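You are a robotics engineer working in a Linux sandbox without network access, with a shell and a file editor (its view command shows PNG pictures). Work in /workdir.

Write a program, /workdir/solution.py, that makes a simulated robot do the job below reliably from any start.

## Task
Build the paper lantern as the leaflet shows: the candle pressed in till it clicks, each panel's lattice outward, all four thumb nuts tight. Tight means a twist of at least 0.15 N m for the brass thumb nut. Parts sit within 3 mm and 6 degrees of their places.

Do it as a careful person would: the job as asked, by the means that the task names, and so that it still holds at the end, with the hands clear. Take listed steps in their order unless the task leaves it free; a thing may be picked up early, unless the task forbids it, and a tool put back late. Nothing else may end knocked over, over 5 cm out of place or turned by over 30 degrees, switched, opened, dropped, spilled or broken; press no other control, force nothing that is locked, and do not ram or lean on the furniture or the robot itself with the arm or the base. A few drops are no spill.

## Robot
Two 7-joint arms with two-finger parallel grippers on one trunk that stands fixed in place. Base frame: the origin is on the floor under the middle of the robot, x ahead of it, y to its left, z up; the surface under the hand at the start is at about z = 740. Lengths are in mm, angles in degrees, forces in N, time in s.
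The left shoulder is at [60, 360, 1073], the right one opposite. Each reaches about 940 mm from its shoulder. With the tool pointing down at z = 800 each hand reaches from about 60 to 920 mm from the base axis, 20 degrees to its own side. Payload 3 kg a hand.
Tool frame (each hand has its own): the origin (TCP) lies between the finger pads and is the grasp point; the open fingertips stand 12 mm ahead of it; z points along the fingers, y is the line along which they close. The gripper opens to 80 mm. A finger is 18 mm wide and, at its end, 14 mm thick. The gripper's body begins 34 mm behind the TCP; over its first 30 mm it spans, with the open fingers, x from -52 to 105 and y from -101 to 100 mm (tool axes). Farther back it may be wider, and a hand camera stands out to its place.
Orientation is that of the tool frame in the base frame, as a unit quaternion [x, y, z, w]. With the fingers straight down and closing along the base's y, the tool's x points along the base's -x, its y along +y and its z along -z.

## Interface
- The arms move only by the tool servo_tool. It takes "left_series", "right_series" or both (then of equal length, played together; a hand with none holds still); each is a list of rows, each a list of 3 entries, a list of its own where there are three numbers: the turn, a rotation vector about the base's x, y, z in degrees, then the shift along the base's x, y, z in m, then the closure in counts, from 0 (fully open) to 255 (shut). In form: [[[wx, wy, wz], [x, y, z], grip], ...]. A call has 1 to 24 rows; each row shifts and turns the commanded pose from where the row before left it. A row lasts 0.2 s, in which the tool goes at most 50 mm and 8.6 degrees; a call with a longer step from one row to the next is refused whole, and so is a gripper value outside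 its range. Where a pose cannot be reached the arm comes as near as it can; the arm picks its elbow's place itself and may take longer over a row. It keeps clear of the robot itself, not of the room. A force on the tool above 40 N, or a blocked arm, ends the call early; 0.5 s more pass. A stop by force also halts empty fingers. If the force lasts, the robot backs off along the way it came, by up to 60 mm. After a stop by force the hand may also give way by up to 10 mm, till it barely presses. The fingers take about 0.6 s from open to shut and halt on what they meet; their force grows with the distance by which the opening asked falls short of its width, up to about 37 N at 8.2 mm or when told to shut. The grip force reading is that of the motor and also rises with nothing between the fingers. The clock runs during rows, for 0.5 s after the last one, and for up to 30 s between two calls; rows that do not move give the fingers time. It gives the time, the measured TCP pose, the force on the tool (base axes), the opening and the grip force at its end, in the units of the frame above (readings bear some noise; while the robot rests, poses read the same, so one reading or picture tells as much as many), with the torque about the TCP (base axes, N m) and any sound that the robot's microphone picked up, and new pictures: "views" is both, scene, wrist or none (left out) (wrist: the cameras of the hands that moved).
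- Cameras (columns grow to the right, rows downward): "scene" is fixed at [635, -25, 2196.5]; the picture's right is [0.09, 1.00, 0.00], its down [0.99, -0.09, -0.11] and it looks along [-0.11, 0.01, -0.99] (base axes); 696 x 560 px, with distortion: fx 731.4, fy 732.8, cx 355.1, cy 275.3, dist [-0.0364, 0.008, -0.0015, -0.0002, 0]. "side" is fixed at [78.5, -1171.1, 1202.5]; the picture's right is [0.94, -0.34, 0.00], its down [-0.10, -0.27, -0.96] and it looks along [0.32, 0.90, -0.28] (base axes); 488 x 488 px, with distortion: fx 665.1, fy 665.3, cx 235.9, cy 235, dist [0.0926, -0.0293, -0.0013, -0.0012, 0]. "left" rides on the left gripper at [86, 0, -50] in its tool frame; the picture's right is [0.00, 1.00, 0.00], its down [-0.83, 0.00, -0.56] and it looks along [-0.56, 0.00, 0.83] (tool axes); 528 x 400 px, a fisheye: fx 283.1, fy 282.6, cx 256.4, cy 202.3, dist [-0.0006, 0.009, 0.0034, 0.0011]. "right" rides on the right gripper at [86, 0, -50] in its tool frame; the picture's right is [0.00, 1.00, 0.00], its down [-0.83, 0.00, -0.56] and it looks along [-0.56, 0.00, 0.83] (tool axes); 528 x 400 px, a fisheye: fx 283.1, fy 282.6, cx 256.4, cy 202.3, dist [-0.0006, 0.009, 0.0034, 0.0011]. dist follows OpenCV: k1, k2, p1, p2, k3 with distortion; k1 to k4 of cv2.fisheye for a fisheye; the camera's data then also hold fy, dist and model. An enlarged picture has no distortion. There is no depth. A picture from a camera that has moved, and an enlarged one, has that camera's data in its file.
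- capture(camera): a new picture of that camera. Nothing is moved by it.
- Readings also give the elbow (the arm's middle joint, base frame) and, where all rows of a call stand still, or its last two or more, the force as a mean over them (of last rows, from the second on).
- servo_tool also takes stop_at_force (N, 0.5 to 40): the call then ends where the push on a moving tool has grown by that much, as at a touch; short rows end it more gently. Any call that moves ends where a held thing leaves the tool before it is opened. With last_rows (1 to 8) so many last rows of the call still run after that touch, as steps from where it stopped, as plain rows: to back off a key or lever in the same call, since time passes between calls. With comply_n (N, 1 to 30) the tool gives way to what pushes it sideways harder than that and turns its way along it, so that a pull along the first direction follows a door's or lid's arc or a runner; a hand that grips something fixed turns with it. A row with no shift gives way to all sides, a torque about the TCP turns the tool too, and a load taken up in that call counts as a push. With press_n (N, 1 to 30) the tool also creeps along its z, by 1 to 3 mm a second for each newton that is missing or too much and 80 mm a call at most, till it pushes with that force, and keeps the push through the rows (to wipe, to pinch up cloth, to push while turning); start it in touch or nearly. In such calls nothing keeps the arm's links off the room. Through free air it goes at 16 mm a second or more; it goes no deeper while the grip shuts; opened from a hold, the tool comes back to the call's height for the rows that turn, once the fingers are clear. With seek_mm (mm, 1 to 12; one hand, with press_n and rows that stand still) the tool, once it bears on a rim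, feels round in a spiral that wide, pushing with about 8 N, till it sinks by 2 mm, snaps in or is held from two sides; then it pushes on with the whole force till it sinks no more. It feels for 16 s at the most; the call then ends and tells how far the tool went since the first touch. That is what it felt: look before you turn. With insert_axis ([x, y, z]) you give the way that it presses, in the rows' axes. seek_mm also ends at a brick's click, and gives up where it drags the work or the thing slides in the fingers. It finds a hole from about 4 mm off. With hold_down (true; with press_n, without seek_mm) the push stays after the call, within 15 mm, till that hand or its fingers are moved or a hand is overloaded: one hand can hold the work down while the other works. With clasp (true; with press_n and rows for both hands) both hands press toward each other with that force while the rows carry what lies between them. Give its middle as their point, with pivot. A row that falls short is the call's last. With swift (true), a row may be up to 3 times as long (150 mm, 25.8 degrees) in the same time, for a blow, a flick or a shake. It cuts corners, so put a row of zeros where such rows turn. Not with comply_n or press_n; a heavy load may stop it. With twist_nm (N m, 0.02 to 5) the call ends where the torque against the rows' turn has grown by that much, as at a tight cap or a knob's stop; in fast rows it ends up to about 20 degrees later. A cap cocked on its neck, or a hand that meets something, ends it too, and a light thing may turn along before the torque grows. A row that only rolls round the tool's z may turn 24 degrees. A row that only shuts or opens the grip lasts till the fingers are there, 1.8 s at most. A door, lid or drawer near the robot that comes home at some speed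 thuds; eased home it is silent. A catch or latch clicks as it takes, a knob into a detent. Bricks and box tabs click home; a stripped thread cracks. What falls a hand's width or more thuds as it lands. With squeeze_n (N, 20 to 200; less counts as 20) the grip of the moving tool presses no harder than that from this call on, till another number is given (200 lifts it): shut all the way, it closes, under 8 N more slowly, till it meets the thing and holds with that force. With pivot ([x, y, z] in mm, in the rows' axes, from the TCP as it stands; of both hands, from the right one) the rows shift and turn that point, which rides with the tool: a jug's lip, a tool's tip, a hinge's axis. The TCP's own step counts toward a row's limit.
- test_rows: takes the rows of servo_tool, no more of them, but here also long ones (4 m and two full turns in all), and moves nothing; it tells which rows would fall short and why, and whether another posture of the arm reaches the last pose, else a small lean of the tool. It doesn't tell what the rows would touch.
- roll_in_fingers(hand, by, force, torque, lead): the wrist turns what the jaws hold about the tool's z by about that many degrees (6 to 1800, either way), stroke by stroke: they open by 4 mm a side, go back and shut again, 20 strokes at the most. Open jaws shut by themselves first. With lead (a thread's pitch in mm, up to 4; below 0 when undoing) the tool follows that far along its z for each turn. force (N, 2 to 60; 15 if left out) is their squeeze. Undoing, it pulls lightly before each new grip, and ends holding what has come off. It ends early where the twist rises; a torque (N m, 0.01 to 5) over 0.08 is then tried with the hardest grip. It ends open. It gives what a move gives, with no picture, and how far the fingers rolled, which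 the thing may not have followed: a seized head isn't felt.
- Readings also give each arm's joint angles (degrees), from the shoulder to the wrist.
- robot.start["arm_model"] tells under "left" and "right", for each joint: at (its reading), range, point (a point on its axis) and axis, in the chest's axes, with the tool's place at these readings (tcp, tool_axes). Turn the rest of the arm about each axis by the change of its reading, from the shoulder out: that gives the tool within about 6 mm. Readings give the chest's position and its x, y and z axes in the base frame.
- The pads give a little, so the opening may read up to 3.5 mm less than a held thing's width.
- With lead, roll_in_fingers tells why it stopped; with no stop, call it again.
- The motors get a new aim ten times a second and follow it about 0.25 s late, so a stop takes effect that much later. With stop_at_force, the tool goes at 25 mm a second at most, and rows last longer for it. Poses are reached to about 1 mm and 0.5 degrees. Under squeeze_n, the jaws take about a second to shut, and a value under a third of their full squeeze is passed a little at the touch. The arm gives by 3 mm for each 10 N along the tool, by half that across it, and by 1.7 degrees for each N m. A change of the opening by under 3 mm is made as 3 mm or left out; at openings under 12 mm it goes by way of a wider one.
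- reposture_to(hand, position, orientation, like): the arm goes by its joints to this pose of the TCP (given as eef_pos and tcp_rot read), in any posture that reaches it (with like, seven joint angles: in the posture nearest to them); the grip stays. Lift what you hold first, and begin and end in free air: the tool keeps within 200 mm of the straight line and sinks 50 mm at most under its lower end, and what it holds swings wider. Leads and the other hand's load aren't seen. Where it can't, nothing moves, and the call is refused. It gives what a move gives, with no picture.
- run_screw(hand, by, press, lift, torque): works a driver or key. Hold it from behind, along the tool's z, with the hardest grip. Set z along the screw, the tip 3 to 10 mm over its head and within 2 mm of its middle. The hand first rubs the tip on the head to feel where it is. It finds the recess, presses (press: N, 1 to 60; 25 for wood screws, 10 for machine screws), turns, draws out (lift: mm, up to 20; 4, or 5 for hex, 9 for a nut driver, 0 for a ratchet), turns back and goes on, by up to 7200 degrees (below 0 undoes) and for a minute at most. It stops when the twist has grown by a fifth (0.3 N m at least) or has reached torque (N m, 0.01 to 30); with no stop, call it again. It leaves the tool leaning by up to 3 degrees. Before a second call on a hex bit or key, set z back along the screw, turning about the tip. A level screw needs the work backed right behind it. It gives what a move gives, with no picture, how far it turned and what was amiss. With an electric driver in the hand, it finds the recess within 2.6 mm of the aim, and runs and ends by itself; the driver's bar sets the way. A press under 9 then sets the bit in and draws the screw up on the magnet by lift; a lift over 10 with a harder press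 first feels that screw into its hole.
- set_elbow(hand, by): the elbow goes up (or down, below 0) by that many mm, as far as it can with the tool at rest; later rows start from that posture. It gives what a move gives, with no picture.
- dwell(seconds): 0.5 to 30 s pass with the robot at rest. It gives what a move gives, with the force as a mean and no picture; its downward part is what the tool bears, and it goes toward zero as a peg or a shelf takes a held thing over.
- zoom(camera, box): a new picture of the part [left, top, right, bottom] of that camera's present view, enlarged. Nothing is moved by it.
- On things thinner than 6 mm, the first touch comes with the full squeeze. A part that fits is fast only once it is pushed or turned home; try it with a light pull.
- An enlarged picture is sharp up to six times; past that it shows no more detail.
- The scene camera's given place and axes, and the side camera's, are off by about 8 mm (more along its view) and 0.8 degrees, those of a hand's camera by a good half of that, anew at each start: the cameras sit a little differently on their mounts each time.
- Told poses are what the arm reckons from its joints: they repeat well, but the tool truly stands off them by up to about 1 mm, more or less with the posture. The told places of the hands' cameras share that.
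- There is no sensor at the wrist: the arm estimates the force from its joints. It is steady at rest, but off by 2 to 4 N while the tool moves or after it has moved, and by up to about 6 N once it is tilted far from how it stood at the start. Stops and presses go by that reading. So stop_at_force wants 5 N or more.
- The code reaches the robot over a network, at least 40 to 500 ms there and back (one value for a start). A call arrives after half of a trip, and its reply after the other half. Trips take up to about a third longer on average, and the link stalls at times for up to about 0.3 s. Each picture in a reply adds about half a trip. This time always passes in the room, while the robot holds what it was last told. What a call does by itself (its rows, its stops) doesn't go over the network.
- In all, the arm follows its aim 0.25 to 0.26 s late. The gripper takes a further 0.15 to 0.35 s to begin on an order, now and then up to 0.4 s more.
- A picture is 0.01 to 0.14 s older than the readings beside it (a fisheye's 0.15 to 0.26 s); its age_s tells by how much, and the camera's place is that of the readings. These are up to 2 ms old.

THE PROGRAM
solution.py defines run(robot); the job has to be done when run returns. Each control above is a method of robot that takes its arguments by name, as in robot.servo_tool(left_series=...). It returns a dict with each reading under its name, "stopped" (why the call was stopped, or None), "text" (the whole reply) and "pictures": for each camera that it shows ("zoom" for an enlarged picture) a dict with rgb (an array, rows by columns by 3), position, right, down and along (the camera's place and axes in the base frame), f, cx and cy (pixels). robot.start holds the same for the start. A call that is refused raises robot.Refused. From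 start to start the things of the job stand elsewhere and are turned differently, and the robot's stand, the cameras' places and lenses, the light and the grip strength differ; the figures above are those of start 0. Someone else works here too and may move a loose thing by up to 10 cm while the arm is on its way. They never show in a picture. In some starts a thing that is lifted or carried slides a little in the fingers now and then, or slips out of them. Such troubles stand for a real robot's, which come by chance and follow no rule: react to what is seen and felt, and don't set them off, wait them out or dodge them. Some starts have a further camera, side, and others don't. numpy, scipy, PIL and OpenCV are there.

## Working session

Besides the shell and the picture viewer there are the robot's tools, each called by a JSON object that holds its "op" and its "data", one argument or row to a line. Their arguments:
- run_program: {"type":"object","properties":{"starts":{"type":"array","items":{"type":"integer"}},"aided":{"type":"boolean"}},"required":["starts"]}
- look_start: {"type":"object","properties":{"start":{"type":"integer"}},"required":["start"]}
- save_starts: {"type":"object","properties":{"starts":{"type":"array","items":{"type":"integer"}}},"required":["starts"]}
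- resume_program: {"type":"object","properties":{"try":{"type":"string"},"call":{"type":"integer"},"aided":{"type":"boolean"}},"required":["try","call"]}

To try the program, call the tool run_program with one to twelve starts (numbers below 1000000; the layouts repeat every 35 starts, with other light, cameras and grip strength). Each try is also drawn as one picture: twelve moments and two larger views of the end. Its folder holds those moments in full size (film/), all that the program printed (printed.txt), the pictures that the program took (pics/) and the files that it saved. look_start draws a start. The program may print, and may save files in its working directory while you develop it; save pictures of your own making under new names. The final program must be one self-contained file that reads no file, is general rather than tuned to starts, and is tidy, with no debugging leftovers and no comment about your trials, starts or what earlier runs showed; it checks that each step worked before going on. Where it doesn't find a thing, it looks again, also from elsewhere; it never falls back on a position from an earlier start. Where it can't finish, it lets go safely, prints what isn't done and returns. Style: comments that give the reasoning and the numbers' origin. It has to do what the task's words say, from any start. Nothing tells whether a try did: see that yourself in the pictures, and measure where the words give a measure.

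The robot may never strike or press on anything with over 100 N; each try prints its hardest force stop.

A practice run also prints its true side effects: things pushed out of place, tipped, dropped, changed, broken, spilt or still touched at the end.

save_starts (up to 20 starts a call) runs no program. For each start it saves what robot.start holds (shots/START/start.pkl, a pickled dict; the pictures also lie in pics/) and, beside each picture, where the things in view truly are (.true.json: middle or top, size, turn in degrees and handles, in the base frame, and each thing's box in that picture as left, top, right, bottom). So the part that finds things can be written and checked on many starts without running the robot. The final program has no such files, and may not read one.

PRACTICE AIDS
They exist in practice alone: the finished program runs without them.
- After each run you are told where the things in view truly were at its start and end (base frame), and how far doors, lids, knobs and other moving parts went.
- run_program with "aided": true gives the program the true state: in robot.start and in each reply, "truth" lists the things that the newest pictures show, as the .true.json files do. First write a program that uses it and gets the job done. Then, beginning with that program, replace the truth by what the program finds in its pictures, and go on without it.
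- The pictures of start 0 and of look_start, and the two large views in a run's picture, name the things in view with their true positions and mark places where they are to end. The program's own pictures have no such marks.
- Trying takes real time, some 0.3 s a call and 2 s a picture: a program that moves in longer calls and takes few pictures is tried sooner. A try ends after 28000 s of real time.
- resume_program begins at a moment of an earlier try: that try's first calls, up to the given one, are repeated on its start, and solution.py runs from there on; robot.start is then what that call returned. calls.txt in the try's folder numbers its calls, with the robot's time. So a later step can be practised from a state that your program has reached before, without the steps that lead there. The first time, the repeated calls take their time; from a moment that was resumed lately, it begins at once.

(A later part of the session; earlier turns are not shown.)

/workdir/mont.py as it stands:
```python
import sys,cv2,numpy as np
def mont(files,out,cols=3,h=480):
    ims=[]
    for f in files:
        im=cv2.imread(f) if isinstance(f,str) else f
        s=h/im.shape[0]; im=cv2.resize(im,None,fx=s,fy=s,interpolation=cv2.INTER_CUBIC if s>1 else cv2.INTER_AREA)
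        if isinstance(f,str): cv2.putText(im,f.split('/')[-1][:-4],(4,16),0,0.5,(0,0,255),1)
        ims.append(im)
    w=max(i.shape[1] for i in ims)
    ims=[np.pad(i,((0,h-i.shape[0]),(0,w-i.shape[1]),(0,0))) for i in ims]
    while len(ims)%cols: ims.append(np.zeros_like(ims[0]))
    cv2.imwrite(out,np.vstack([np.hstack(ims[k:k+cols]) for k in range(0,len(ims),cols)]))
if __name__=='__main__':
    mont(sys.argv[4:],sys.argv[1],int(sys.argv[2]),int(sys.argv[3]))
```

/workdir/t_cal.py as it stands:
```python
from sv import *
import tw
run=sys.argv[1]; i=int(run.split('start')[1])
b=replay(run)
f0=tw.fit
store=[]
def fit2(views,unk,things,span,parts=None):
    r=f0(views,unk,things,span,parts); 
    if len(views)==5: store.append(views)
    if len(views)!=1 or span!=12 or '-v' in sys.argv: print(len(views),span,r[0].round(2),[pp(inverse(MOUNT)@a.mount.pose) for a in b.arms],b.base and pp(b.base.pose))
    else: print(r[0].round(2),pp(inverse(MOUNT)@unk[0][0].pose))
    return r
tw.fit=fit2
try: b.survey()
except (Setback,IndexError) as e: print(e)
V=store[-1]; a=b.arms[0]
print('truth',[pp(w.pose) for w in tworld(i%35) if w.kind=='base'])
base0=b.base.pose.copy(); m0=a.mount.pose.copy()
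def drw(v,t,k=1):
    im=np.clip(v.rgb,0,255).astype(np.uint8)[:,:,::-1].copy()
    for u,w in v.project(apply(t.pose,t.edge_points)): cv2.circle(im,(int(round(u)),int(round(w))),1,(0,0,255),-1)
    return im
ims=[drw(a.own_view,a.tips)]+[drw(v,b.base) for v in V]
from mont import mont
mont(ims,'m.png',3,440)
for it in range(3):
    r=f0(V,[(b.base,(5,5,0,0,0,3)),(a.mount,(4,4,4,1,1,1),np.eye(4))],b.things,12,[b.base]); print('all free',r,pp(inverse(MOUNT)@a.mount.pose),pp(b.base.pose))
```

```bash
cd /workdir && cat src/d_arm.py && sed -n 1,200p src/c_vision.py
```

```text
# ---------------------------------------------------------------------------------------------
# An arm
# ---------------------------------------------------------------------------------------------

UPPER_ARM, FOREARM = 327.0, 393.0   # from the arm's model
EASY_STRETCH, FULL_STRETCH = 708.0, 716.5   # straight, they make 719
STRIDE = 35.0                       # a row may go 50 mm and 8.6 degrees


class Setback(Exception):
    """A step did not work out; it may be tried again."""


def between(start, end, share):
    result = np.eye(4)
    result[:3, :3] = Rotation.from_rotvec(turn_between(start, end) * share, degrees=True).as_matrix() @ start[:3, :3]
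    result[:3, 3] = start[:3, 3] + (end[:3, 3] - start[:3, 3]) * share
    return result


def line(start, end, step=STRIDE):
    """The poses on the straight way, one for each row."""
    count = int(max(np.linalg.norm(end[:3, 3] - start[:3, 3]) / step, np.linalg.norm(turn_between(start, end)) / 8)) + 1
    return [between(start, end, (k + 1) / count) for k in range(count)]


class Arm:
    def __init__(self, robot, name):
        self.robot, self.name = robot, name
        self.side = 1 if name == "left" else -1
        self.shoulder = np.array([60.0, 360.0 * self.side, 1073.0])
        self.parking = tool(400, 560 * self.side, 1120)      # out of the other arm's way and of its camera's sight
        self.hand = Thing("hand", np.eye(4), solids=[])      # holds what the fingers hold
        self.mount = Thing("camera", MOUNT, solids=[])
        self.balance = self.lens = None
        self.own_view = self.tips = None                     # a picture of the fingertips, and their model
        self.closure = 0
        self.longest = EASY_STRETCH
        self.fork_radius = 50.5
        self.clicked = False                                 # whether a click has been heard yet
        self.stuck = False                                   # whether it has fallen short in its present posture
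        self.read(robot.start)
        self.easy_posture = self.joints
        # Rows count from the pose last commanded, and the joints stick by up to 0.5 mm short of
        # that, so the commanded pose is kept apart from the measured one.
        self.aim = self.hand.pose

    def read(self, reply):
        measured = pose(*reply[self.name + "_eef_pos"])
        measured[:3, :3] = Rotation.from_quat(reply[self.name + "_tcp_rot"]).as_matrix()
        self.hand.pose = measured
        self.opening = reply[self.name + "_opening"]
        self.squeeze = reply[self.name + "_finger_force"]
        self.torque = np.array(reply[self.name + "_ft_torque"])
        self.joints = list(reply[self.name + "_joint angles"])
        self.clicked |= "snap" in (reply.get("heard") or "")
        self.reply = reply

    def rows(self, path, start):
        return {self.name + "_series": [
            [turn_between(a, b).tolist(), ((b[:3, 3] - a[:3, 3]) / 1000).tolist(), self.closure]
            for a, b in zip([start, *path], path)]}

    def follow(self, path, **options):
        """Goes through these poses; gives why it was stopped, or None."""
        for first in range(0, len(path), 24):
            part = path[first:first + 24]
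            self.read(self.robot.servo_tool(**self.rows(part, self.aim), **options))
            if self.reply["stopped"]:
                self.aim = self.hand.pose
                if "forearm" in self.reply["stopped"]:   # it needs more room than was reckoned
                    self.fork_radius = min(self.fork_radius + 10, 82)
                return self.reply["stopped"]
            self.aim = part[-1]
        return None

    def move(self, target, step=STRIDE, **options):
        return self.follow(line(self.aim, target, step), **options)

    def travel(self, path):
        """Along a way that is meant to be free, till the arm is at rest."""
        stopped = self.follow([*path, path[-1]])
        if stopped:
            raise Setback(f"the {self.name} arm was stopped on its way: {stopped}")
        if np.linalg.norm(self.hand.pose[:3, 3] - self.aim[:3, 3]) > 8:
            self.aim, self.stuck = self.hand.pose, True
            raise Setback(f"the {self.name} arm fell short of its goal")

    def steer_to(self, target, point=(0, 0, 0), tolerance=0.35):
        """Brings a point that rides with the tool over its place at the target pose. The joints
        stick short of their aim, so the aim is shifted by most of what is still missing."""
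        lag = self.aim[:3, 3] - self.hand.pose[:3, 3]
        aim = pose(*lag) @ target
        for _ in range(6):
            stopped = self.follow([*line(self.aim, aim, 10), aim])
            if stopped:
                raise Setback(f"the {self.name} arm was stopped while it lined up: {stopped}")
            miss = apply(target, point) - apply(self.hand.pose, point)
            if np.linalg.norm(miss[:2]) < tolerance:
                break
            aim = pose(*0.7 * miss.clip(-3, 3)) @ aim
        if np.linalg.norm(miss) > 5:
            self.aim, self.stuck = self.hand.pose, True
            raise Setback(f"the {self.name} arm fell short while it lined up")

    def feel_along(self, shift, force, last=14.0):
        """Moves by this much or till it pushes with that force; tells whether it does. A stop comes
        0.25 s late, which adds 20 N at full speed, so the last mm are taken at 10 mm a second."""
        end = pose(*shift) @ self.aim
        near = between(self.aim, end, max(0.0, 1 - last / max(np.linalg.norm(shift), 1)))
        return self.follow(line(self.aim, near, 5) + line(near, end, 2), stop_at_force=force) is not None

    def sink_to(self, target, force, last=14.0):
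        """Straight down to the target's height or till it pushes with that force; gives how far
        over the target it ended."""
        self.feel_along((0, 0, target[2, 3] - self.hand.pose[2, 3]), force, last)
        return self.hand.pose[2, 3] - target[2, 3]

    def open_to(self, width, **options):
        """The fingers may be so late to begin that the call ends before they are there."""
        self.closure = int(round(255 * (1 - width / 80)))
        for _ in range(3):
            self.follow([self.aim], **options)
            if abs(self.opening - width) < 3.2 or (self.opening > width and self.squeeze > 15):
                break

    def roll(self, by, torque):
        """Turns a nut down its thread of 1 mm; gives why that ended early, if it did. The fingers end open."""
        self.read(self.robot.roll_in_fingers(hand=self.name, by=by, force=15, torque=torque, lead=1.0))
        self.aim, self.closure = self.hand.pose, int(255 * (1 - self.opening / 80))
        return self.reply["stopped"] or ""

    def flipped(self):
        """With the tool along the forearm the wrist can turn over; rows then run it into its ends."""
        return abs(self.joints[4]) > 100

    def wound_up(self):
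        """With the upper arm upright, the first and third joints can run against each other to their
        ends, or the elbow can swing out backward."""
        return max(abs(self.joints[0]), abs(self.joints[2])) > 80 or self.joints[1] < -38 or self.flipped()

    def reposture(self, T):
        """The robot may not find a way at its first go; nothing has moved then."""
        for _ in range(6):
            with suppress(self.robot.Refused):
                self.read(self.robot.reposture_to(hand=self.name, position=T[:3, 3].tolist(), like=self.easy_posture,
                                                  orientation=Rotation.from_matrix(T[:3, :3]).as_quat().tolist()))
                self.aim, self.stuck = self.hand.pose, False
                return
        raise Setback(f"the {self.name} arm finds no way to a better posture")

    def twist_in_steps(self, steps):
        """Turns clockwise in small steps; gives the mean twist against that. The estimate of the
        torque and the wrist's give of 1.7 degrees per N m both tell it, each to about 0.08 N m at
        a time. The pads creep, so it is read right after each step; the first takes up the play."""
        readings = []
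        for _ in range(steps):
            self.follow([turned(self.aim, -4)])
            readings.append((self.torque[2], turn_between(self.aim, self.hand.pose)[2] / 1.7))
        return np.mean(readings[1:])

    def outward(self, T):
        return unit(T[:2, 3] - self.shoulder[:2])

    def heading(self, T):
        return np.degrees(np.arctan2(*self.outward(T)[::-1]))

    def wrist_turn(self, T):
        """About what the last joint reads at this pose: the tool's yaw against the arm's heading."""
        return (self.side * (tool_yaw(T) - self.heading(T)) + 225) % 360 - 225

    def wrist(self, T):
        """It lies 207 mm behind the TCP and from there 88 mm across the tool, toward the shoulder."""
        behind = T[:3, 3] - 207 * T[:3, 2]
        inward = self.shoulder - behind
        return behind + 88 * unit(inward - (inward @ T[:3, 2]) * T[:3, 2])

    def stretch(self, T):
        return np.linalg.norm(self.wrist(T) - self.shoulder)

    def wrist_bend(self, T):
        """About what the last joint but one reads: by how much the forearm points farther out than the tool."""
        wrist, toward_elbow = self.forearm(T, 1.0)
        return np.degrees(np.arcsin(toward_elbow @ unit(wrist - apply(T, (0, 0, -207)))))

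    def reaches(self, T):
        """The last joint turns from -209 to 119 degrees, the one before down to -33; some of that is spared."""
        return 230 < self.stretch(T) < self.longest + 1 and -198 < self.wrist_turn(T) < 108 and self.wrist_bend(T) > -22

    def pulled_in(self, T):
        """The pose moved toward the shoulder as far as it takes to be in reach."""
        return pose(*-1.1 * max(self.stretch(T) - self.longest + 2, 0) * self.outward(T)) @ T

    def forearm(self, T, share=0.7):
        """From the wrist toward the elbow, which is taken to stand at this share of its full height."""
        wrist = self.wrist(T)
        span, back = np.linalg.norm(self.shoulder - wrist), unit(self.shoulder - wrist)
        rise = share * np.arccos(min(1.0, (FOREARM ** 2 + span ** 2 - UPPER_ARM ** 2) / (2 * FOREARM * span)))
        return wrist, np.cos(rise) * back + np.sin(rise) * unit(np.array([0, 0, 1]) - back[2] * back)

    def fork(self, T):
        """The forearm holds the wrist from the robot's inner side: the middles of balls that make up
        that bulge. The arm picks its elbow's place itself, which swings them round the tool."""
        behind = T[:3, 3] - 207 * T[:3, 2]
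        back = unit(self.wrist(T) - behind)
        inner = self.side * np.cross(back, T[:3, 2])
        swung = np.outer(np.exp(1j * np.radians([5, -10, -25])), [88, 88 + 40j, 88 + 80j]).ravel()
        return behind + np.outer(swung.real, back) + np.outer(swung.imag, inner)

    def across(self, start, end, bulge):
        """A way that turns the last joint within its range and bulges by this much (x, y)."""
        first = self.wrist_turn(start)
        if distance(start, self.aim) < 1:   # near the joint's ends only its reading tells which of them it is
            first += 360 * round((self.joints[6] - first) / 360)
        turn = self.side * (self.wrist_turn(end) - first) + self.heading(end) - self.heading(start)
        unturned = turned(end, -turn)
        count = 1 + int(max((np.linalg.norm(end[:3, 3] - start[:3, 3]) + 3 * np.linalg.norm(bulge)) / STRIDE,
                            (abs(turn) + np.linalg.norm(turn_between(start, unturned))) / 8))
        way = []
        for share in np.arange(1, count + 1) / count:
            T = turned(between(start, unturned, share), turn * share)
            way.append(pose(*bulge * np.sin(np.pi * share)) @ T)
        return way

    def lookout(self, point, turn, height, short=86.0, lean=0.0):
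        """The tool at this wrist turn and height, its camera that far short of the point."""
        yaw, leaning = self.heading(pose(*point)) + self.side * turn, tool(0, 0, 0, 0, lean)
        return self.pulled_in(pose(*point[:2], height, yaw) @ pose(-(leaning @ MOUNT)[0, 3] - short) @ leaning)

    def would_follow(self, *legs):
        """The robot's own word on a way. It takes 24 rows and two full turns, so it is told every
        few poses of each leg, and the leg's end."""
        step = max(3, 1 + sum(map(len, legs)) // (24 - len(legs)))
        path = [T for leg in legs for T in leg[::-step][::-1]]
        turns = np.cumsum([np.linalg.norm(turn_between(a, b)) for a, b in zip([self.aim, *path], path)])
        verdict = self.robot.test_rows(**self.rows(path[:np.searchsorted(turns, 700)], self.aim))
        return not any("fall short" in key for key in verdict)

    def view(self, picture):
        if self.balance is None:
            self.balance, self.lens = colour_balance(picture), Lens(picture)
        view = View(picture, self.mount, self.balance, hand_solids(self.opening))
        self.hand.pose = view.tool   # the camera's data tell it with more digits
        return view

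    def look(self):
        return self.view(self.robot.capture(camera=self.name)["pictures"][self.name])

    def zoom(self, points, margin=8):
        """An enlarged picture of these points, or the wide one if they fill most of it."""
        lens = self.lens
        pixels = lens.project(apply(inverse(self.hand.pose @ self.mount.pose), points))
        pixels = np.clip(pixels, 0, lens.size)
        half = np.maximum(np.ptp(pixels, axis=0) / 2 + margin, 36)
        if (half > 0.42 * lens.size).any():
            return self.look()
        middle = np.clip((pixels.min(0) + pixels.max(0)) / 2, half, lens.size - half)
        part = [int(v) for v in (*(middle - half), *(middle + half))]
        return self.view(self.robot.zoom(camera=self.name, box=part)["pictures"]["zoom"])
# ---------------------------------------------------------------------------------------------
# Finding things by their colours
# ---------------------------------------------------------------------------------------------

CELL = 5.0
GRID = np.stack(np.meshgrid(np.arange(200, 1150, CELL), np.arange(-800, 800, CELL), indexing="ij"), -1)


def grid_at(height):
    return np.concatenate([GRID, np.full((*GRID.shape[:2], 1), height)], -1)


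def cell_at(points):
    index = np.round((points[..., :2] - GRID[0, 0]) / CELL).clip(0, np.array(GRID.shape[:2]) - 1)
    return tuple(index.astype(int).T)


def cells_near(point, radius):
    return np.linalg.norm(GRID - point[:2], axis=-1) < radius


def material_map(views, things, material, height):
    """For each cell of the table: the views' summed chances of that material at that height,
    and how many views show the cell past the known things."""
    total, count = np.zeros(GRID.shape[:2]), np.zeros(GRID.shape[:2])
    for view in views:
        rows, columns, shown = view.look_up(grid_at(height), view.uncovered(things))
        total += view.materials[rows, columns, material] * shown
        count += shown
    return total, count


def appearance(view, group):
    """Sample points of the group as this view would see it, and of the table right around it:
    their places, materials and weights. Small patches weigh more than their area."""
    origin = view.camera[:3, 3]
    corners = np.concatenate([thing.corners() for thing in group])
    shadow = origin + (corners - origin) * ((origin[2] - TABLE) / np.maximum(origin[2] - corners[:, 2:], 20))
    askew = pose(yaw=yaw_of(group[0].pose) + 17)   # so that no row of samples runs along an edge
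    shadow = apply(inverse(askew), shadow)
    low, high = shadow.min(0) - 10, shadow.max(0) + 10
    step = np.sqrt(np.prod((high - low)[:2]) / 900)
    x, y = np.meshgrid(np.arange(low[0], high[0], step), np.arange(low[1], high[1], step))
    spots = apply(askew, np.c_[x.ravel(), y.ravel(), np.full(x.size, TABLE)])
    rays = unit(spots - origin)
    material, reach = cast(origin, rays, group)
    hit = np.isfinite(reach)
    used = ndimage.binary_dilation(hit.reshape(x.shape), iterations=max(2, int(7 / step))).ravel()
    spots[hit] = origin + rays[hit] * reach[hit, None]
    weights = np.bincount(material[used])[material[used]] ** -0.5
    return spots[used], material[used], weights / weights.sum()


def match(views, masks, group, shifts):
    """How well the group, shifted over the table by each of these, suits the views: 0 to 1."""
    total, seen = 0.05, 0.15   # a place that no view shows scores a third
    for view, uncovered in zip(views, masks):
        points, material, weights = appearance(view, group)
        rows, columns, shown = view.look_up(points + shifts[:, None], uncovered)
        total = total + (view.materials[rows, columns, material] * shown) @ weights
        seen = seen + shown @ weights
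    return total / seen


def settle_on(views, masks, group, radius, symmetry):
    """Moves the group to its best match within that radius, in ever finer steps; gives the score."""
    thing = group[0]
    turns = np.arange(-symmetry / 2, symmetry / 2, 15.0) if symmetry else [0]
    for step in (radius / 4, radius / 10, min(radius / 24, 1.5)):
        span = np.arange(-4, 5) * step if step > radius / 5 else np.arange(-2, 3) * step
        shifts = np.array([(x, y, 0) for x in span for y in span])
        middle, start, best = pose(*thing.corners().mean(0)), thing.pose, (-1, None)
        for turn in turns:
            thing.pose = middle @ pose(yaw=turn) @ inverse(middle) @ start
            scores = match(views, masks, group, shifts)
            if scores.max() > best[0]:
                best = scores.max(), pose(*shifts[scores.argmax()]) @ thing.pose
        thing.pose = best[1]
        if symmetry:
            turns = np.arange(-2, 3) * (turns[1] - turns[0]) / 3
    return best[0]


# Per kind: the material that gives it away and that material's height over the table, the size
# of the patch, and the turn after which the thing looks the same (0: any).
CLUES = {
    "post stand": (PALE, 28, 100, 90), "panel stand": (PALE, 26, 130, 180), "base": (DARK, 30, 130, 90),
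    "frame": (DARK, 14, 150, 90), "candle": (WHITE, 25, 35, 180), "nut": (BRASS, 13, 20, 0),
    "post": (WOOD, 15, 50, 180), "panel": (WHITE, 4, 100, 180),
}


def search(views, group, others, where):
    """Moves the group to one place among these cells after another whose colours suit it, the most
    promising first. On a thing they suit to 0.45 or more, and on most others to less than 0.3."""
    thing = group[0]
    material, height, size, symmetry = CLUES[thing.kind]
    total, count = material_map(views, others, material, TABLE + height)
    green, green_count = material_map(views, others, GREEN, TABLE)
    # A likely place has much of the material, and table all around it.
    green = (green + 0.07) / (green_count + 0.1)
    inner, outer = int(1.6 * size / CELL), int(1.6 * size / CELL) + 6
    ring = ((outer ** 2 * ndimage.uniform_filter(green, outer) - inner ** 2 * ndimage.uniform_filter(green, inner))
            / (outer ** 2 - inner ** 2)).clip(0)
    promise = ndimage.uniform_filter(total / (count + 0.1), int(size / CELL)) * ring ** 2 * where
    masks = [view.uncovered(others) for view in views]
    start, middle = thing.pose, thing.corners().mean(0)
    for _ in range(8):
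        if promise.max() < 0.02:
            return
        spot = GRID[np.unravel_index(promise.argmax(), promise.shape)]
        promise[cells_near(spot, 0.6 * size)] = 0
        thing.pose = pose(*(spot - middle[:2])) @ start
        score = settle_on(views, masks, group, 0.45 * size, symmetry)
        score *= (np.sqrt(ring) * where)[cell_at(thing.middle())]
        promise[cells_near(thing.middle(), 0.5 * size)] = 0
        if score > 0.3:
            yield score


def hunt(views, surprises, thing, rest, where, aloft):
    """Moves a fallen thing to where, among these cells, it best explains colours that nothing else
    does, by breeding from random poses; gives the score, up to 1 for each view. rest: a pose in
    which it can lie on the table. aloft: whether it may also lie higher, or lean."""
    random = np.random.default_rng(0)
    corners = np.concatenate([solid.corners for solid in thing.solids])
    centre = (corners.min(0) + corners.max(0)) / 2
    solids = [solid for solid in thing.solids if solid.material != BLACK]
    points = np.concatenate([solid.edge_points + (0.2 * (solid.corners.mean(0) - solid.edge_points)).clip(-3, 3)
                             for solid in solids]) - centre
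    materials = np.concatenate([np.full(len(solid.edge_points), solid.material) for solid in solids])
    chosen = random.permutation(len(points))[:48]
    points, materials, corners = points[chosen], materials[chosen], corners - centre

    def rate(genes):
        """A pose's genes: x, y, yaw; its lean about x and y, and the height of its lowest corner."""
        turns = Rotation.from_euler("zxy", genes[:, 2:5], degrees=True).as_matrix() @ rest[:3, :3]
        places = np.c_[genes[:, :2], TABLE + np.abs(genes[:, 5]) - (turns[:, 2] @ corners.T).min(1)]
        cloud = places[:, None] + points @ turns.transpose(0, 2, 1)
        scores = -np.linalg.norm(genes[:, 3:] / (300, 300, 1000), axis=1) - 9 * ~where[cell_at(places)]
        for view, (surprise, reach) in zip(views, surprises):
            rows, columns, shown = view.look_up(cloud, reach > 0)
            shown &= reach[rows, columns] > np.linalg.norm(cloud - view.camera[:3, 3], axis=-1) - 3
            scores += (surprise[rows, columns, materials] * shown).mean(1)
        return scores, turns, places

    free, count = np.repeat([1, aloft], 3), int(np.clip(3 * where.sum(), 3000, 30000))
    genes = random.uniform((-3, -3, 0, -45, -45, 0), (3, 3, 360, 45, 45, 190), (count, 6)) * free
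    genes[::2, 3:] = 0
    genes[:, :2] += random.choice(GRID[where], count)
    for step in np.geomspace(8, 0.4, 20):
        genes = genes[np.argsort(-rate(genes)[0])[:60]]
        genes = np.r_[genes, np.repeat(genes, 6, 0) + random.normal(0, step, (360, 6)) * free * (random.random((360, 6)) < 0.6)]
    scores, turns, places = rate(genes[:1])
    found = pose(*places[0])
    found[:3, :3] = turns[0]
    thing.pose = found @ pose(*-centre)
    return scores[0]


# ---------------------------------------------------------------------------------------------
# Measuring things by their edges
# ---------------------------------------------------------------------------------------------

PROFILE = np.arange(-15, 16)


def find_edges(view, points, tangents, things, span):
    """For the model's edge points that this view shows between two materials: their indices,
    their directions across the edge in the picture, pixels per mm, and where the picture has
    such an edge within span mm (with a weight, 0 where it has none)."""
    origin = view.camera[:3, 3]
    index = np.flatnonzero(view.shows(view.project(points)))
    across = np.cross(tangents[index], unit(points[index] - origin))
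    slanted = np.linalg.norm(across, axis=1) > 0.15
    index, across = index[slanted], unit(across[slanted])
    first, first_reach = view.cast(points[index] - 0.04 * across, things)
    second, second_reach = view.cast(points[index] + 0.04 * across, things)
    nearest = np.minimum(first_reach, second_reach) - np.linalg.norm(points[index] - origin, axis=1)
    usable = (first != second) & (first != HAND) & (second != HAND) & (np.abs(nearest) < 4.0)
    index, across, first, second = index[usable], across[usable], first[usable], second[usable]
    if not len(index):
        return None
    pixels = view.project(points[index])
    along = unit(view.project(points[index] + 0.5 * tangents[index]) - pixels)
    normal = view.project(points[index] + across) - pixels
    normal -= along * (normal * along).sum(1, keepdims=True)
    scale = np.linalg.norm(normal, axis=1)
    normal = unit(normal)
    step = np.maximum(span * scale / 12, 0.8)
    line = pixels[:, None] + normal[:, None] * (step[:, None] * PROFILE)[..., None]
    colours = np.mean([view.colours(line + k * along[:, None]) for k in (-2, -1, 0, 1, 2)], axis=0)
    # An edge is a peak of the colour's change, with the first material before it and the second after.
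    change = np.linalg.norm(colours[:, 2:] - colours[:, :-2], axis=2)
    odds = np.log(likelihoods(colours) + 0.3)
    rows = np.arange(len(index))
    verdict = odds[rows, :, first] - odds[rows, :, second]
    plausible = np.clip((verdict[:, :-6] - verdict[:, 6:]) / 3 - 0.2, 0, 1)
    before, peak, after = change[:, 1:-3], change[:, 2:-2], change[:, 3:-1]
    offsets = step[:, None] * PROFILE[3:-3]
```

```bash
cd /workdir && cat runs/069_start149/printed.txt; head -70 runs/069_start149/calls.txt; ls runs/069_start149/pics | head -60
```

```text
Setback: the right camera's views don't agree
Setback: the right camera's views don't agree
Setback: the right camera's views don't agree
Giving up: a step failed again and again
Not done, left to fit: 1 of 1 candle, 4 of 4 posts, 4 of 4 panels, 1 of 1 top frame, 4 of 4 thumb nuts
1 2.5 s servo_tool
2 4.3 s servo_tool
3 4.5 s capture
4 6.7 s servo_tool
5 6.9 s capture
6 9.3 s servo_tool
7 9.4 s capture
8 13.6 s servo_tool
9 16.5 s servo_tool
10 16.7 s capture
11 19.0 s servo_tool
12 19.2 s capture
13 21.6 s servo_tool
14 21.8 s capture
15 31.0 s servo_tool
16 34.0 s servo_tool
17 34.2 s zoom
18 37.1 s servo_tool
19 37.3 s zoom
20 40.6 s servo_tool
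21 40.8 s zoom
22 44.2 s servo_tool
23 44.4 s zoom
24 47.8 s servo_tool
25 48.0 s zoom
26 51.3 s servo_tool
27 51.5 s zoom
28 57.7 s servo_tool
29 59.0 s servo_tool
30 60.1 s servo_tool
31 64.5 s servo_tool
32 64.7 s zoom
33 68.0 s servo_tool
34 68.2 s zoom
35 71.5 s servo_tool
36 71.7 s zoom
37 75.1 s servo_tool
38 75.3 s zoom
39 78.7 s servo_tool
40 78.9 s zoom
41 82.3 s servo_tool
42 82.4 s zoom
43 88.6 s servo_tool
44 90.9 s servo_tool
45 91.1 s capture
46 93.4 s servo_tool
47 93.6 s capture
48 96.1 s servo_tool
49 96.3 s capture
50 100.5 s servo_tool
51 103.4 s servo_tool
52 103.6 s capture
53 105.8 s servo_tool
54 105.9 s capture
55 108.5 s servo_tool
56 108.6 s capture
57 110.9 s servo_tool
58 113.8 s servo_tool
59 114.0 s zoom
60 116.9 s servo_tool
61 117.1 s zoom
62 120.5 s servo_tool
63 120.7 s zoom
64 124.1 s servo_tool
65 124.2 s zoom
66 127.6 s servo_tool
67 127.8 s zoom
68 131.2 s servo_tool
69 131.4 s zoom
70 138.2 s servo_tool
000_left.json
000_left.png
000_right.json
000_right.png
000_scene.json
000_scene.png
000_side.json
000_side.png
003_right.json
003_right.png
006_right.json
006_right.png
008_right.json
008_right.png
012_left.json
012_left.png
015_left.json
015_left.png
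017_left.json
017_left.png
021_zoom.json
021_zoom.png
024_zoom.json
024_zoom.png
026_zoom.json
026_zoom.png
029_zoom.json
029_zoom.png
031_zoom.json
031_zoom.png
034_zoom.json
034_zoom.png
041_zoom.json
041_zoom.png
043_zoom.json
043_zoom.png
046_zoom.json
046_zoom.png
048_zoom.json
048_zoom.png
051_zoom.json
051_zoom.png
053_zoom.json
053_zoom.png
057_right.json
057_right.png
059_right.json
059_right.png
062_right.json
062_right.png
066_left.json
066_left.png
068_left.json
068_left.png
070_left.json
070_left.png
074_zoom.json
074_zoom.png
077_zoom.json
077_zoom.png
```

```bash
cd /workdir && sed -n 200,330p src/c_vision.py && python3 t_cal.py 069_start149 2>&1 | tail -50; cat runs/069_start149/pics/041_zoom.json; cat runs/069_start149/pics/000_right.json
```

```text
    offsets = step[:, None] * PROFILE[3:-3]
    nearness = np.exp(-0.5 * (offsets / np.maximum(0.7 * span * scale, 1.5)[:, None]) ** 2)
    merit = np.sqrt(peak) * plausible * nearness * (peak >= before) * (peak > after) * (peak > 5)
    merit *= view.shows(line[:, :-6]) & view.shows(line[:, 6:])
    best = merit.argmax(1)
    before, peak, after = before[rows, best], peak[rows, best], after[rows, best]
    found = offsets[rows, best] + step * 0.5 * (after - before) / np.maximum(2 * peak - before - after, 1e-3)
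    weight = (merit[rows, best] > 0.3) * plausible[rows, best] * np.minimum(peak / 20, 1)
    return index, normal, scale, pixels + normal * (found * (weight > 0))[:, None], weight


def fit(views, unknowns, things, span, parts=None):
    """Moves things till their edges lie on those in the views; gives each part's share that do.

    unknowns: for each thing to move, how far it may be off along and about the axes of its own
    frame, or of a pose given as a third entry. things: all that may hide them or lie behind them.
    parts: the things whose edges count, if not the unknowns.
    """
    parts = parts or [unknown[0] for unknown in unknowns]
    things = list({id(thing): thing for thing in [*parts, *things]}.values())
    owner = np.concatenate([np.full(len(part.edge_points), k) for k, part in enumerate(parts)])
    movers = [(thing, thing.place, inverse(thing.pose) @ about[0] if about else np.eye(4))
              for thing, _, *about in unknowns]
    freedom = np.concatenate([unknown[1] for unknown in unknowns]).astype(float)
    basis = np.diag(freedom)[freedom > 0]
    change = np.zeros(len(basis))

    def move(amounts):
        for (thing, start, about), (x, y, z, roll, pitch, yaw) in zip(movers, (amounts @ basis).reshape(-1, 6)):
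            thing.place = start @ about @ pose(x, y, z, yaw, pitch, roll) @ inverse(about)
        return np.concatenate([apply(part.pose, part.edge_points) for part in parts])

    def misses(amounts):
        points = move(amounts)
        return np.concatenate([((view.project(points[index]) - target) * normal).sum(1) / scale
                               for view, (index, normal, scale, target, _) in seen])

    for span in np.geomspace(span, 0.5, max(2, int(np.log2(span) + 3))):
        points = move(change)
        tangents = np.concatenate([part.edge_tangents @ part.pose[:3, :3].T for part in parts])
        seen = [(view, find_edges(view, points, tangents, things, span)) for view in views]
        seen = [(view, edges) for view, edges in seen if edges is not None]
        if not seen:
            return np.zeros(len(parts))
        index, scale, weight = (np.concatenate([edges[k] for _, edges in seen]) for k in (0, 2, 4))
        noise = np.hypot(0.1, 0.4 / scale)
        for _ in range(4):
            miss = misses(change)
            slope = np.stack([(misses(change + 0.01 * e) - miss) / 0.01 for e in np.eye(len(basis))], 1)
            trust = weight / noise ** 2 / (1 + (miss / np.hypot(1.5 * noise, span / 4)) ** 2) ** 2
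            # Neighbouring samples err alike, so a part's count as no more than 40 for each view.
            trust *= np.minimum(1, 40 * len(seen) / np.bincount(owner[index])[owner[index]])
            change -= np.linalg.solve(slope.T @ (trust[:, None] * slope) + np.eye(len(basis)),
                                      slope.T @ (trust * miss) + change)
    agree = (weight > 0) & (np.abs(misses(change)) < 0.3 + 2.5 * noise)
    return np.bincount(owner[index], agree, len(parts)) / np.maximum(np.bincount(owner[index], None, len(parts)), 8)


# ---------------------------------------------------------------------------------------------
# Which way round a part is
# ---------------------------------------------------------------------------------------------


def brightness(view, points, things):
    """The picture's log brightness at these points, nan where something hides them."""
    pixels = view.project(points)
    hidden = view.cast(points, things)[1] < np.linalg.norm(points - view.camera[:3, 3], axis=1) - 0.5
    return np.where(view.shows(pixels) & ~hidden, np.log(view.colours(pixels[None])[0].mean(1) + 4), np.nan)


def contrast(view, frame, marks, flank, things):
    """How much brighter (or darker, below 0) these marks are than both of what lies flank mm to
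    either side of them, along the frame's y; for the marks that the view shows."""
    left, middle, right = (brightness(view, apply(frame, np.add(marks, [0, side * flank, 0])), things)
                           for side in (-1, 0, 1))
    contrasts = middle - np.clip(middle, np.minimum(left, right), np.maximum(left, right))
    return contrasts[np.isfinite(contrasts)]


def groove_turn(views, post, things):
    """The turn that brings the model's grooves onto the post's, or None if the views don't tell.
    A groove shows as a dark strip in a face and as a dark notch in the top; plain wood varies by
    a few percent. Of two opposite faces just one has a groove."""
    notch = [(x, y, POST_LENGTH) for x in (6.5, 7.5, 8.5) for y in (-1, 0, 1)]
    strip = [(10, y, z) for z in range(30, 125, 10) for y in (-1, 1)]
    evidence = np.zeros(4)
    for side in range(4):
        for view in views:
            for marks in (notch, strip):
                contrasts = contrast(view, post.pose @ pose(yaw=90 * side), marks, 6.5, things)
                if len(contrasts) > 5:
                    evidence[side] += np.clip(np.median(np.abs(contrasts)) / 0.15 - 1, -1, 1)
    x, y = evidence[:2] - evidence[2:]
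    return None if min(abs(x), abs(y)) < 0.6 else np.degrees(np.arctan2(np.sign(y), np.sign(x))) - 45


def wick_turn(views, candle, things):
    """0 if the lying candle's wick is where the model has it, 180 if at the other end, else None.
    It is a pale stub, 5 mm long, against the table."""
    evidence = np.zeros(2)
    for end, (face, outward) in enumerate(((CANDLE_LENGTH, 1), (0, -1))):
        for view in views:
            lines = [contrast(view, candle.pose, [(0, y, face + outward * z) for z in (2.5, 3, 3.5, 4)], 3, things)
                     for y in np.arange(-1.5, 1.6, 0.5)]
            evidence[end] = max([evidence[end]] + [np.median(line) for line in lines if len(line) > 1])
    return None if evidence.max() < 0.1 + 2 * evidence.min() else 180 * evidence.argmax()


def shows_hole(views, nut, things):
    """Whether the face that the model has closed is dark in its middle."""
    contrasts = np.concatenate([contrast(view, nut.pose, [(0, 0, NUT_HEIGHT)], 5.5, things) for view in views])
    return len(contrasts) > 0 and np.median(contrasts) < -0.3


def lattice_turn(views, panel, things):
    """0 if the panel's lattice is where the model has it, 180 if on the other face, else None.
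    The lattice is three to seven times darker than the paper between its bars. The other face
    is paper all over: even, and no darker than the table."""
    evidence = 0
    for side, view in product((-1, 1), views):
        strip = apply(panel.pose, [(x, 2.25 * side, PANEL_HEIGHT - depth) for x in range(-50, 51, 2) for depth in (4, 14)])
        shades = brightness(view, strip, things)
        if np.isfinite(shades).mean() > 0.7 and abs(unit(view.camera[:3, 3] - strip.mean(0)) @ panel.pose[:3, 1]) > 0.25:
            dark, bright = np.nanpercentile(shades, (15, 85))
            if bright - dark > 0.8:
                evidence -= side
            elif bright - dark < 0.35 and dark > np.log(TABLE_COLOUR.mean()):
                evidence += side
    return None if evidence == 0 else 180 * (evidence < 0)
3 8 0.38 ['(0.0 0.0 0.0|0.00 0.00 -0.00)', '(0.0 0.0 0.0|0.00 0.00 -0.00)'] None
3 8 0.05 ['(0.0 0.0 0.0|0.00 0.00 -0.00)', '(0.0 0.0 0.0|0.00 0.00 -0.00)'] None
3 8 0.0 ['(0.0 0.0 0.0|0.00 0.00 -0.00)', '(0.0 0.0 0.0|0.00 0.00 -0.00)'] None
3 8 0.25 ['(0.0 0.0 0.0|0.00 0.00 -0.00)', '(0.0 0.0 0.0|0.00 0.00 -0.00)'] None
3 8 0.31 ['(0.0 0.0 0.0|0.00 0.00 -0.00)', '(0.0 0.0 0.0|0.00 0.00 -0.00)'] None
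3 8 0.25 ['(0.0 0.0 0.0|0.00 0.00 -0.00)', '(0.0 0.0 0.0|0.00 0.00 -0.00)'] None
3 8 0.24 ['(0.0 0.0 0.0|0.00 0.00 -0.00)', '(0.0 0.0 0.0|0.00 0.00 -0.00)'] None
1.0 (-4.0 4.7 -5.7|-0.00 0.05 -0.07)
1.0 (-4.0 4.7 -5.7|-0.00 0.03 -0.05)
0.47 (1.5 7.5 5.3|-0.00 0.01 -0.02)
1.0 (-4.0 4.8 -5.7|-0.00 0.03 -0.04)
0.19 (-14.4 -2.0 11.7|-0.00 0.27 -0.39)
1.0 (-4.0 4.7 -5.7|-0.00 0.05 -0.07)
1.0 (-4.0 4.7 -5.7|-0.00 0.04 -0.06)
0.72 (-0.6 2.2 -15.2|-0.00 0.22 -0.33)
1.0 (-4.0 4.8 -5.7|-0.00 0.03 -0.04)
0.25 (-5.6 -12.3 -14.0|-0.00 0.46 -0.68)
1.0 (-4.0 4.7 -5.7|-0.00 0.04 -0.06)
1.0 (-4.0 4.7 -5.7|-0.00 0.03 -0.05)
0.22 (4.8 7.4 6.6|-0.00 -0.37 0.54)
0.89 (0.1 1.7 -17.1|-0.00 0.24 -0.35)
0.25 (-3.3 -13.8 -4.0|-0.00 -0.10 0.15)
5 12 0.95 ['(0.0 0.0 0.0|0.00 0.00 -0.00)', '(-4.1 5.0 -5.8|0.12 0.05 -0.24)'] (636.5 112.2 740.0|0.00 0.00 4.76)
1 2 1.0 ['(0.0 0.0 0.0|0.00 0.00 -0.00)', '(-4.2 4.9 -5.7|0.12 0.05 -0.24)'] (636.5 112.2 740.0|0.00 0.00 4.76)
5 2 0.95 ['(0.0 0.0 0.0|0.00 0.00 -0.00)', '(-4.2 4.9 -5.7|0.12 0.06 -0.24)'] (636.5 112.2 740.0|0.00 0.00 4.77)
1 2 1.0 ['(0.0 0.0 0.0|0.00 0.00 -0.00)', '(-4.2 4.9 -5.7|0.12 0.06 -0.24)'] (636.5 112.2 740.0|0.00 0.00 4.77)
1.0 (-3.7 2.6 -11.0|-0.00 0.34 -0.50)
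1.0 (-3.7 2.6 -11.1|-0.00 0.34 -0.50)
0.5 (0.7 3.9 -4.0|-0.00 -0.11 0.17)
1.0 (-3.7 2.6 -11.1|-0.00 0.34 -0.50)
0.28 (7.3 -6.7 1.2|-0.00 -0.61 0.89)
1.0 (-3.7 2.6 -11.0|-0.00 0.34 -0.50)
1.0 (-3.7 2.6 -11.1|-0.00 0.34 -0.50)
0.33 (-3.8 -9.3 -7.2|-0.00 0.35 -0.52)
1.0 (-3.7 2.6 -11.1|-0.00 0.34 -0.50)
0.19 (-5.5 -2.0 13.5|-0.01 0.98 -1.44)
1.0 (-3.7 2.6 -11.0|-0.00 0.34 -0.50)
1.0 (-3.7 2.6 -11.1|-0.00 0.34 -0.50)
0.44 (5.3 6.8 6.2|-0.00 -0.09 0.14)
1.0 (-3.7 2.6 -11.1|-0.00 0.34 -0.50)
0.17 (5.1 -7.3 -2.2|-0.00 0.10 -0.15)
5 12 0.51 ['(-2.2 3.9 -11.6|0.74 -0.44 -0.21)', '(-4.2 4.9 -5.7|0.12 0.06 -0.24)'] (634.5 110.9 740.0|0.00 0.00 4.43)
1 2 1.0 ['(-2.0 3.8 -11.6|0.74 -0.44 -0.21)', '(-4.2 4.9 -5.7|0.12 0.06 -0.24)'] (634.5 110.9 740.0|0.00 0.00 4.43)
5 2 0.5 ['(-1.8 3.9 -11.6|0.75 -0.51 -0.13)', '(-4.2 4.9 -5.7|0.12 0.06 -0.24)'] (634.4 110.8 740.0|0.00 0.00 4.33)
1 2 1.0 ['(-1.7 3.8 -11.6|0.75 -0.51 -0.13)', '(-4.2 4.9 -5.7|0.12 0.06 -0.24)'] (634.4 110.8 740.0|0.00 0.00 4.33)
the right camera's views don't agree
truth ['(636.0 112.0 740.0|0.00 0.00 -85.00)']
all free [0.99] (-1.8 4.6 -16.4|0.52 -0.46 -0.39) (635.2 111.4 740.0|0.00 0.00 4.57)
all free [0.99] (-1.7 4.6 -16.4|0.52 -0.46 -0.39) (635.2 111.4 740.0|0.00 0.00 4.57)
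all free [0.99] (-1.7 4.6 -16.4|0.52 -0.46 -0.39) (635.2 111.4 740.0|0.00 0.00 4.57)
{"position": [317.0, -1.1, 1119.6], "right": [0.0017, 1.0, -0.0035], "down": [0.9949, -0.002, -0.1008], "along": [-0.1008, -0.0033, -0.9949], "f": 329.1, "cx": 264.6, "cy": 99.5, "age_s": 0.238}{"position": [545.6, -201.3, 1119.6], "right": [0.0009, 1.0, -0.0004], "down": [0.8276, -0.0005, 0.5615], "along": [0.5615, -0.0008, -0.8276], "f": 283.1, "cx": 256.4, "cy": 202.3, "fy": 282.6, "dist": [-0.0006, 0.009, 0.0034, 0.0011], "model": "fisheye", "age_s": 0.231}
```

```bash
cd /workdir && python3 mont.py m2.png 2 500 runs/069_start149/pics/021_zoom.png runs/069_start149/pics/041_zoom.png runs/069_start149/pics/000_left.png runs/069_start149/pics/000_right.png
```

```text
(no output)
```

View /workdir/m2.png

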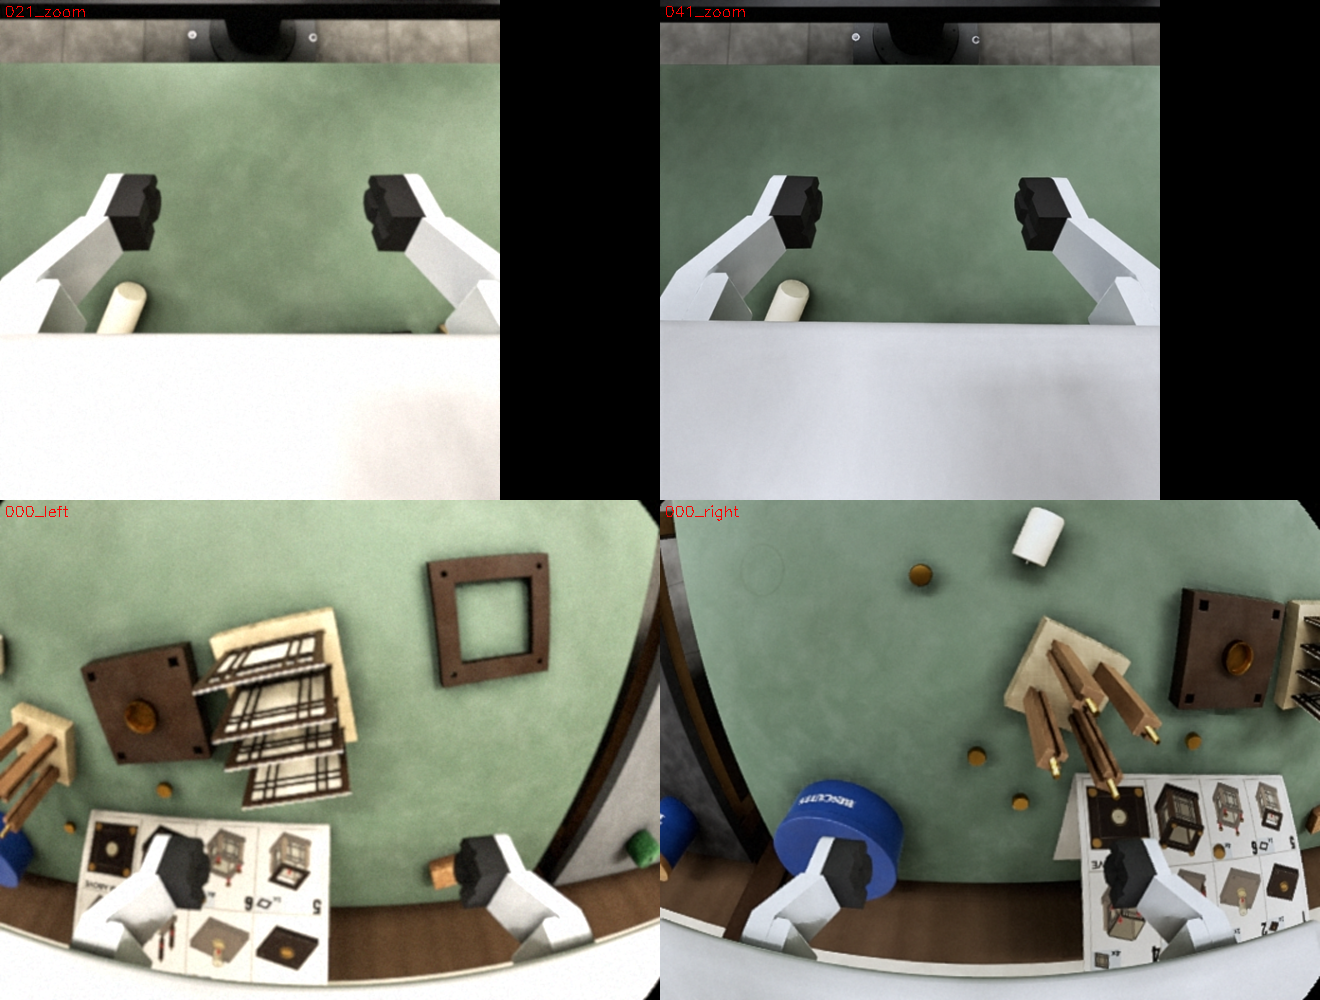

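```bash
cd /workdir && cat runs/069_start149/pics/021_zoom.json; echo; cat runs/069_start149/pics/000_left.json; echo; cat runs/069_start148/pics/000_right.json; echo; cat runs/069_start150/pics/000_right.json; echo; cat t_tips.py; cat t_cal2.py; ls runs/069_start149; sed -n 1,5p runs/069_start149/calls.txt
```

```text
{"position": [316.0, -0.8, 1124.3], "right": [0.0003, 1.0, -0.0016], "down": [0.9949, -0.0005, -0.1011], "along": [-0.1011, -0.0016, -0.9949], "f": 329.1, "cx": 264.6, "cy": 99.5, "age_s": 0.187}
{"position": [450.0, 336.9, 1122.8], "right": [-0.0006, 1.0, -0.0011], "down": [0.8273, 0.0011, 0.5618], "along": [0.5618, -0.0005, -0.8273], "f": 283.1, "cx": 256.4, "cy": 202.3, "fy": 282.6, "dist": [-0.0006, 0.009, 0.0034, 0.0011], "model": "fisheye", "age_s": 0.179}
{"position": [332.9, -577.1, 1057.4], "right": [0.0022, 1.0, 0.0005], "down": [0.8272, -0.0021, 0.5618], "along": [0.5618, -0.0008, -0.8273], "f": 283.1, "cx": 256.4, "cy": 202.3, "fy": 282.6, "dist": [-0.0006, 0.009, 0.0034, 0.0011], "model": "fisheye", "age_s": 0.219}
{"position": [489.0, -232.6, 1135.1], "right": [0.0007, 1.0, -0.0004], "down": [0.8273, -0.0005, 0.5618], "along": [0.5618, -0.0008, -0.8273], "f": 283.1, "cx": 256.4, "cy": 202.3, "fy": 282.6, "dist": [-0.0006, 0.009, 0.0034, 0.0011], "model": "fisheye", "age_s": 0.165}
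from sv import *
import tw
from itertools import product
rng=np.random.default_rng(0)
runs=[r.split('/')[1] for r in sorted(glob.glob('runs/06[26]_start*'))]
bad0=bad1=n=0
for run in runs:
    fs=[f for f in sorted(glob.glob(f'runs/{run}/pics/*.png'),key=lambda f:int(f.split('/')[-1].split('_')[0])) if '/000_' not in f][:18]
    b=replay(run)
    for a,f0,f in ((b.arms[0],fs[0],fs[12]),(b.arms[1],fs[3],fs[6])):
        a.opening=70.1; a.view(loadpic(f0)); v=a.view(loadpic(f)); tips=fingertips(v.tool,70.1); v.screens=[]
        def one(start):
            a.mount.pose=start; s=fit([v],[(a.mount,(4,4,4,0,0,1),np.eye(4))],[],12,[tips])[0]; return s,a.mount.pose
        def multi(start):
            return max((one(start@pose(x,0,z)) for x,z in product((0,-6,6),(0,-12,12))),key=lambda t:t[0])
        t=time.time(); s,ref=multi(MOUNT); t=time.time()-t
        out=[]
        for k in range(6):
            st=ref@pose(*(rng.uniform(-1,1,3)*(10,10,22)))
            (s0,p0),(s1,p1)=one(st),multi(st); n+=1
            d0,d1=distance(p0,ref),distance(p1,ref); bad0+=d0>1.5; bad1+=d1>1.5
            if d1>1.5: out.append(f'{s1:.2f}/{d1:.1f}')
        print(run,a.name,f'{s:.2f} {t:.1f}s',pp(inverse(MOUNT)@ref),*out,flush=True)
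print(n,bad0,bad1)
from sv import *
b=replay('066_start133'); b.chart0=b.chart
try: b.survey()
except (Setback,IndexError) as e: print('stop',e)
print(b.calibrated,[pp(inverse(MOUNT)@a.mount.pose) for a in b.arms],[(t.kind,pp(t.pose)) for t in b.things if t.holder is None])
calls.txt
film
film.png
pics
printed.txt
solution.py
1 2.5 s servo_tool
2 4.3 s servo_tool
3 4.5 s capture
4 6.7 s servo_tool
5 6.9 s capture
```

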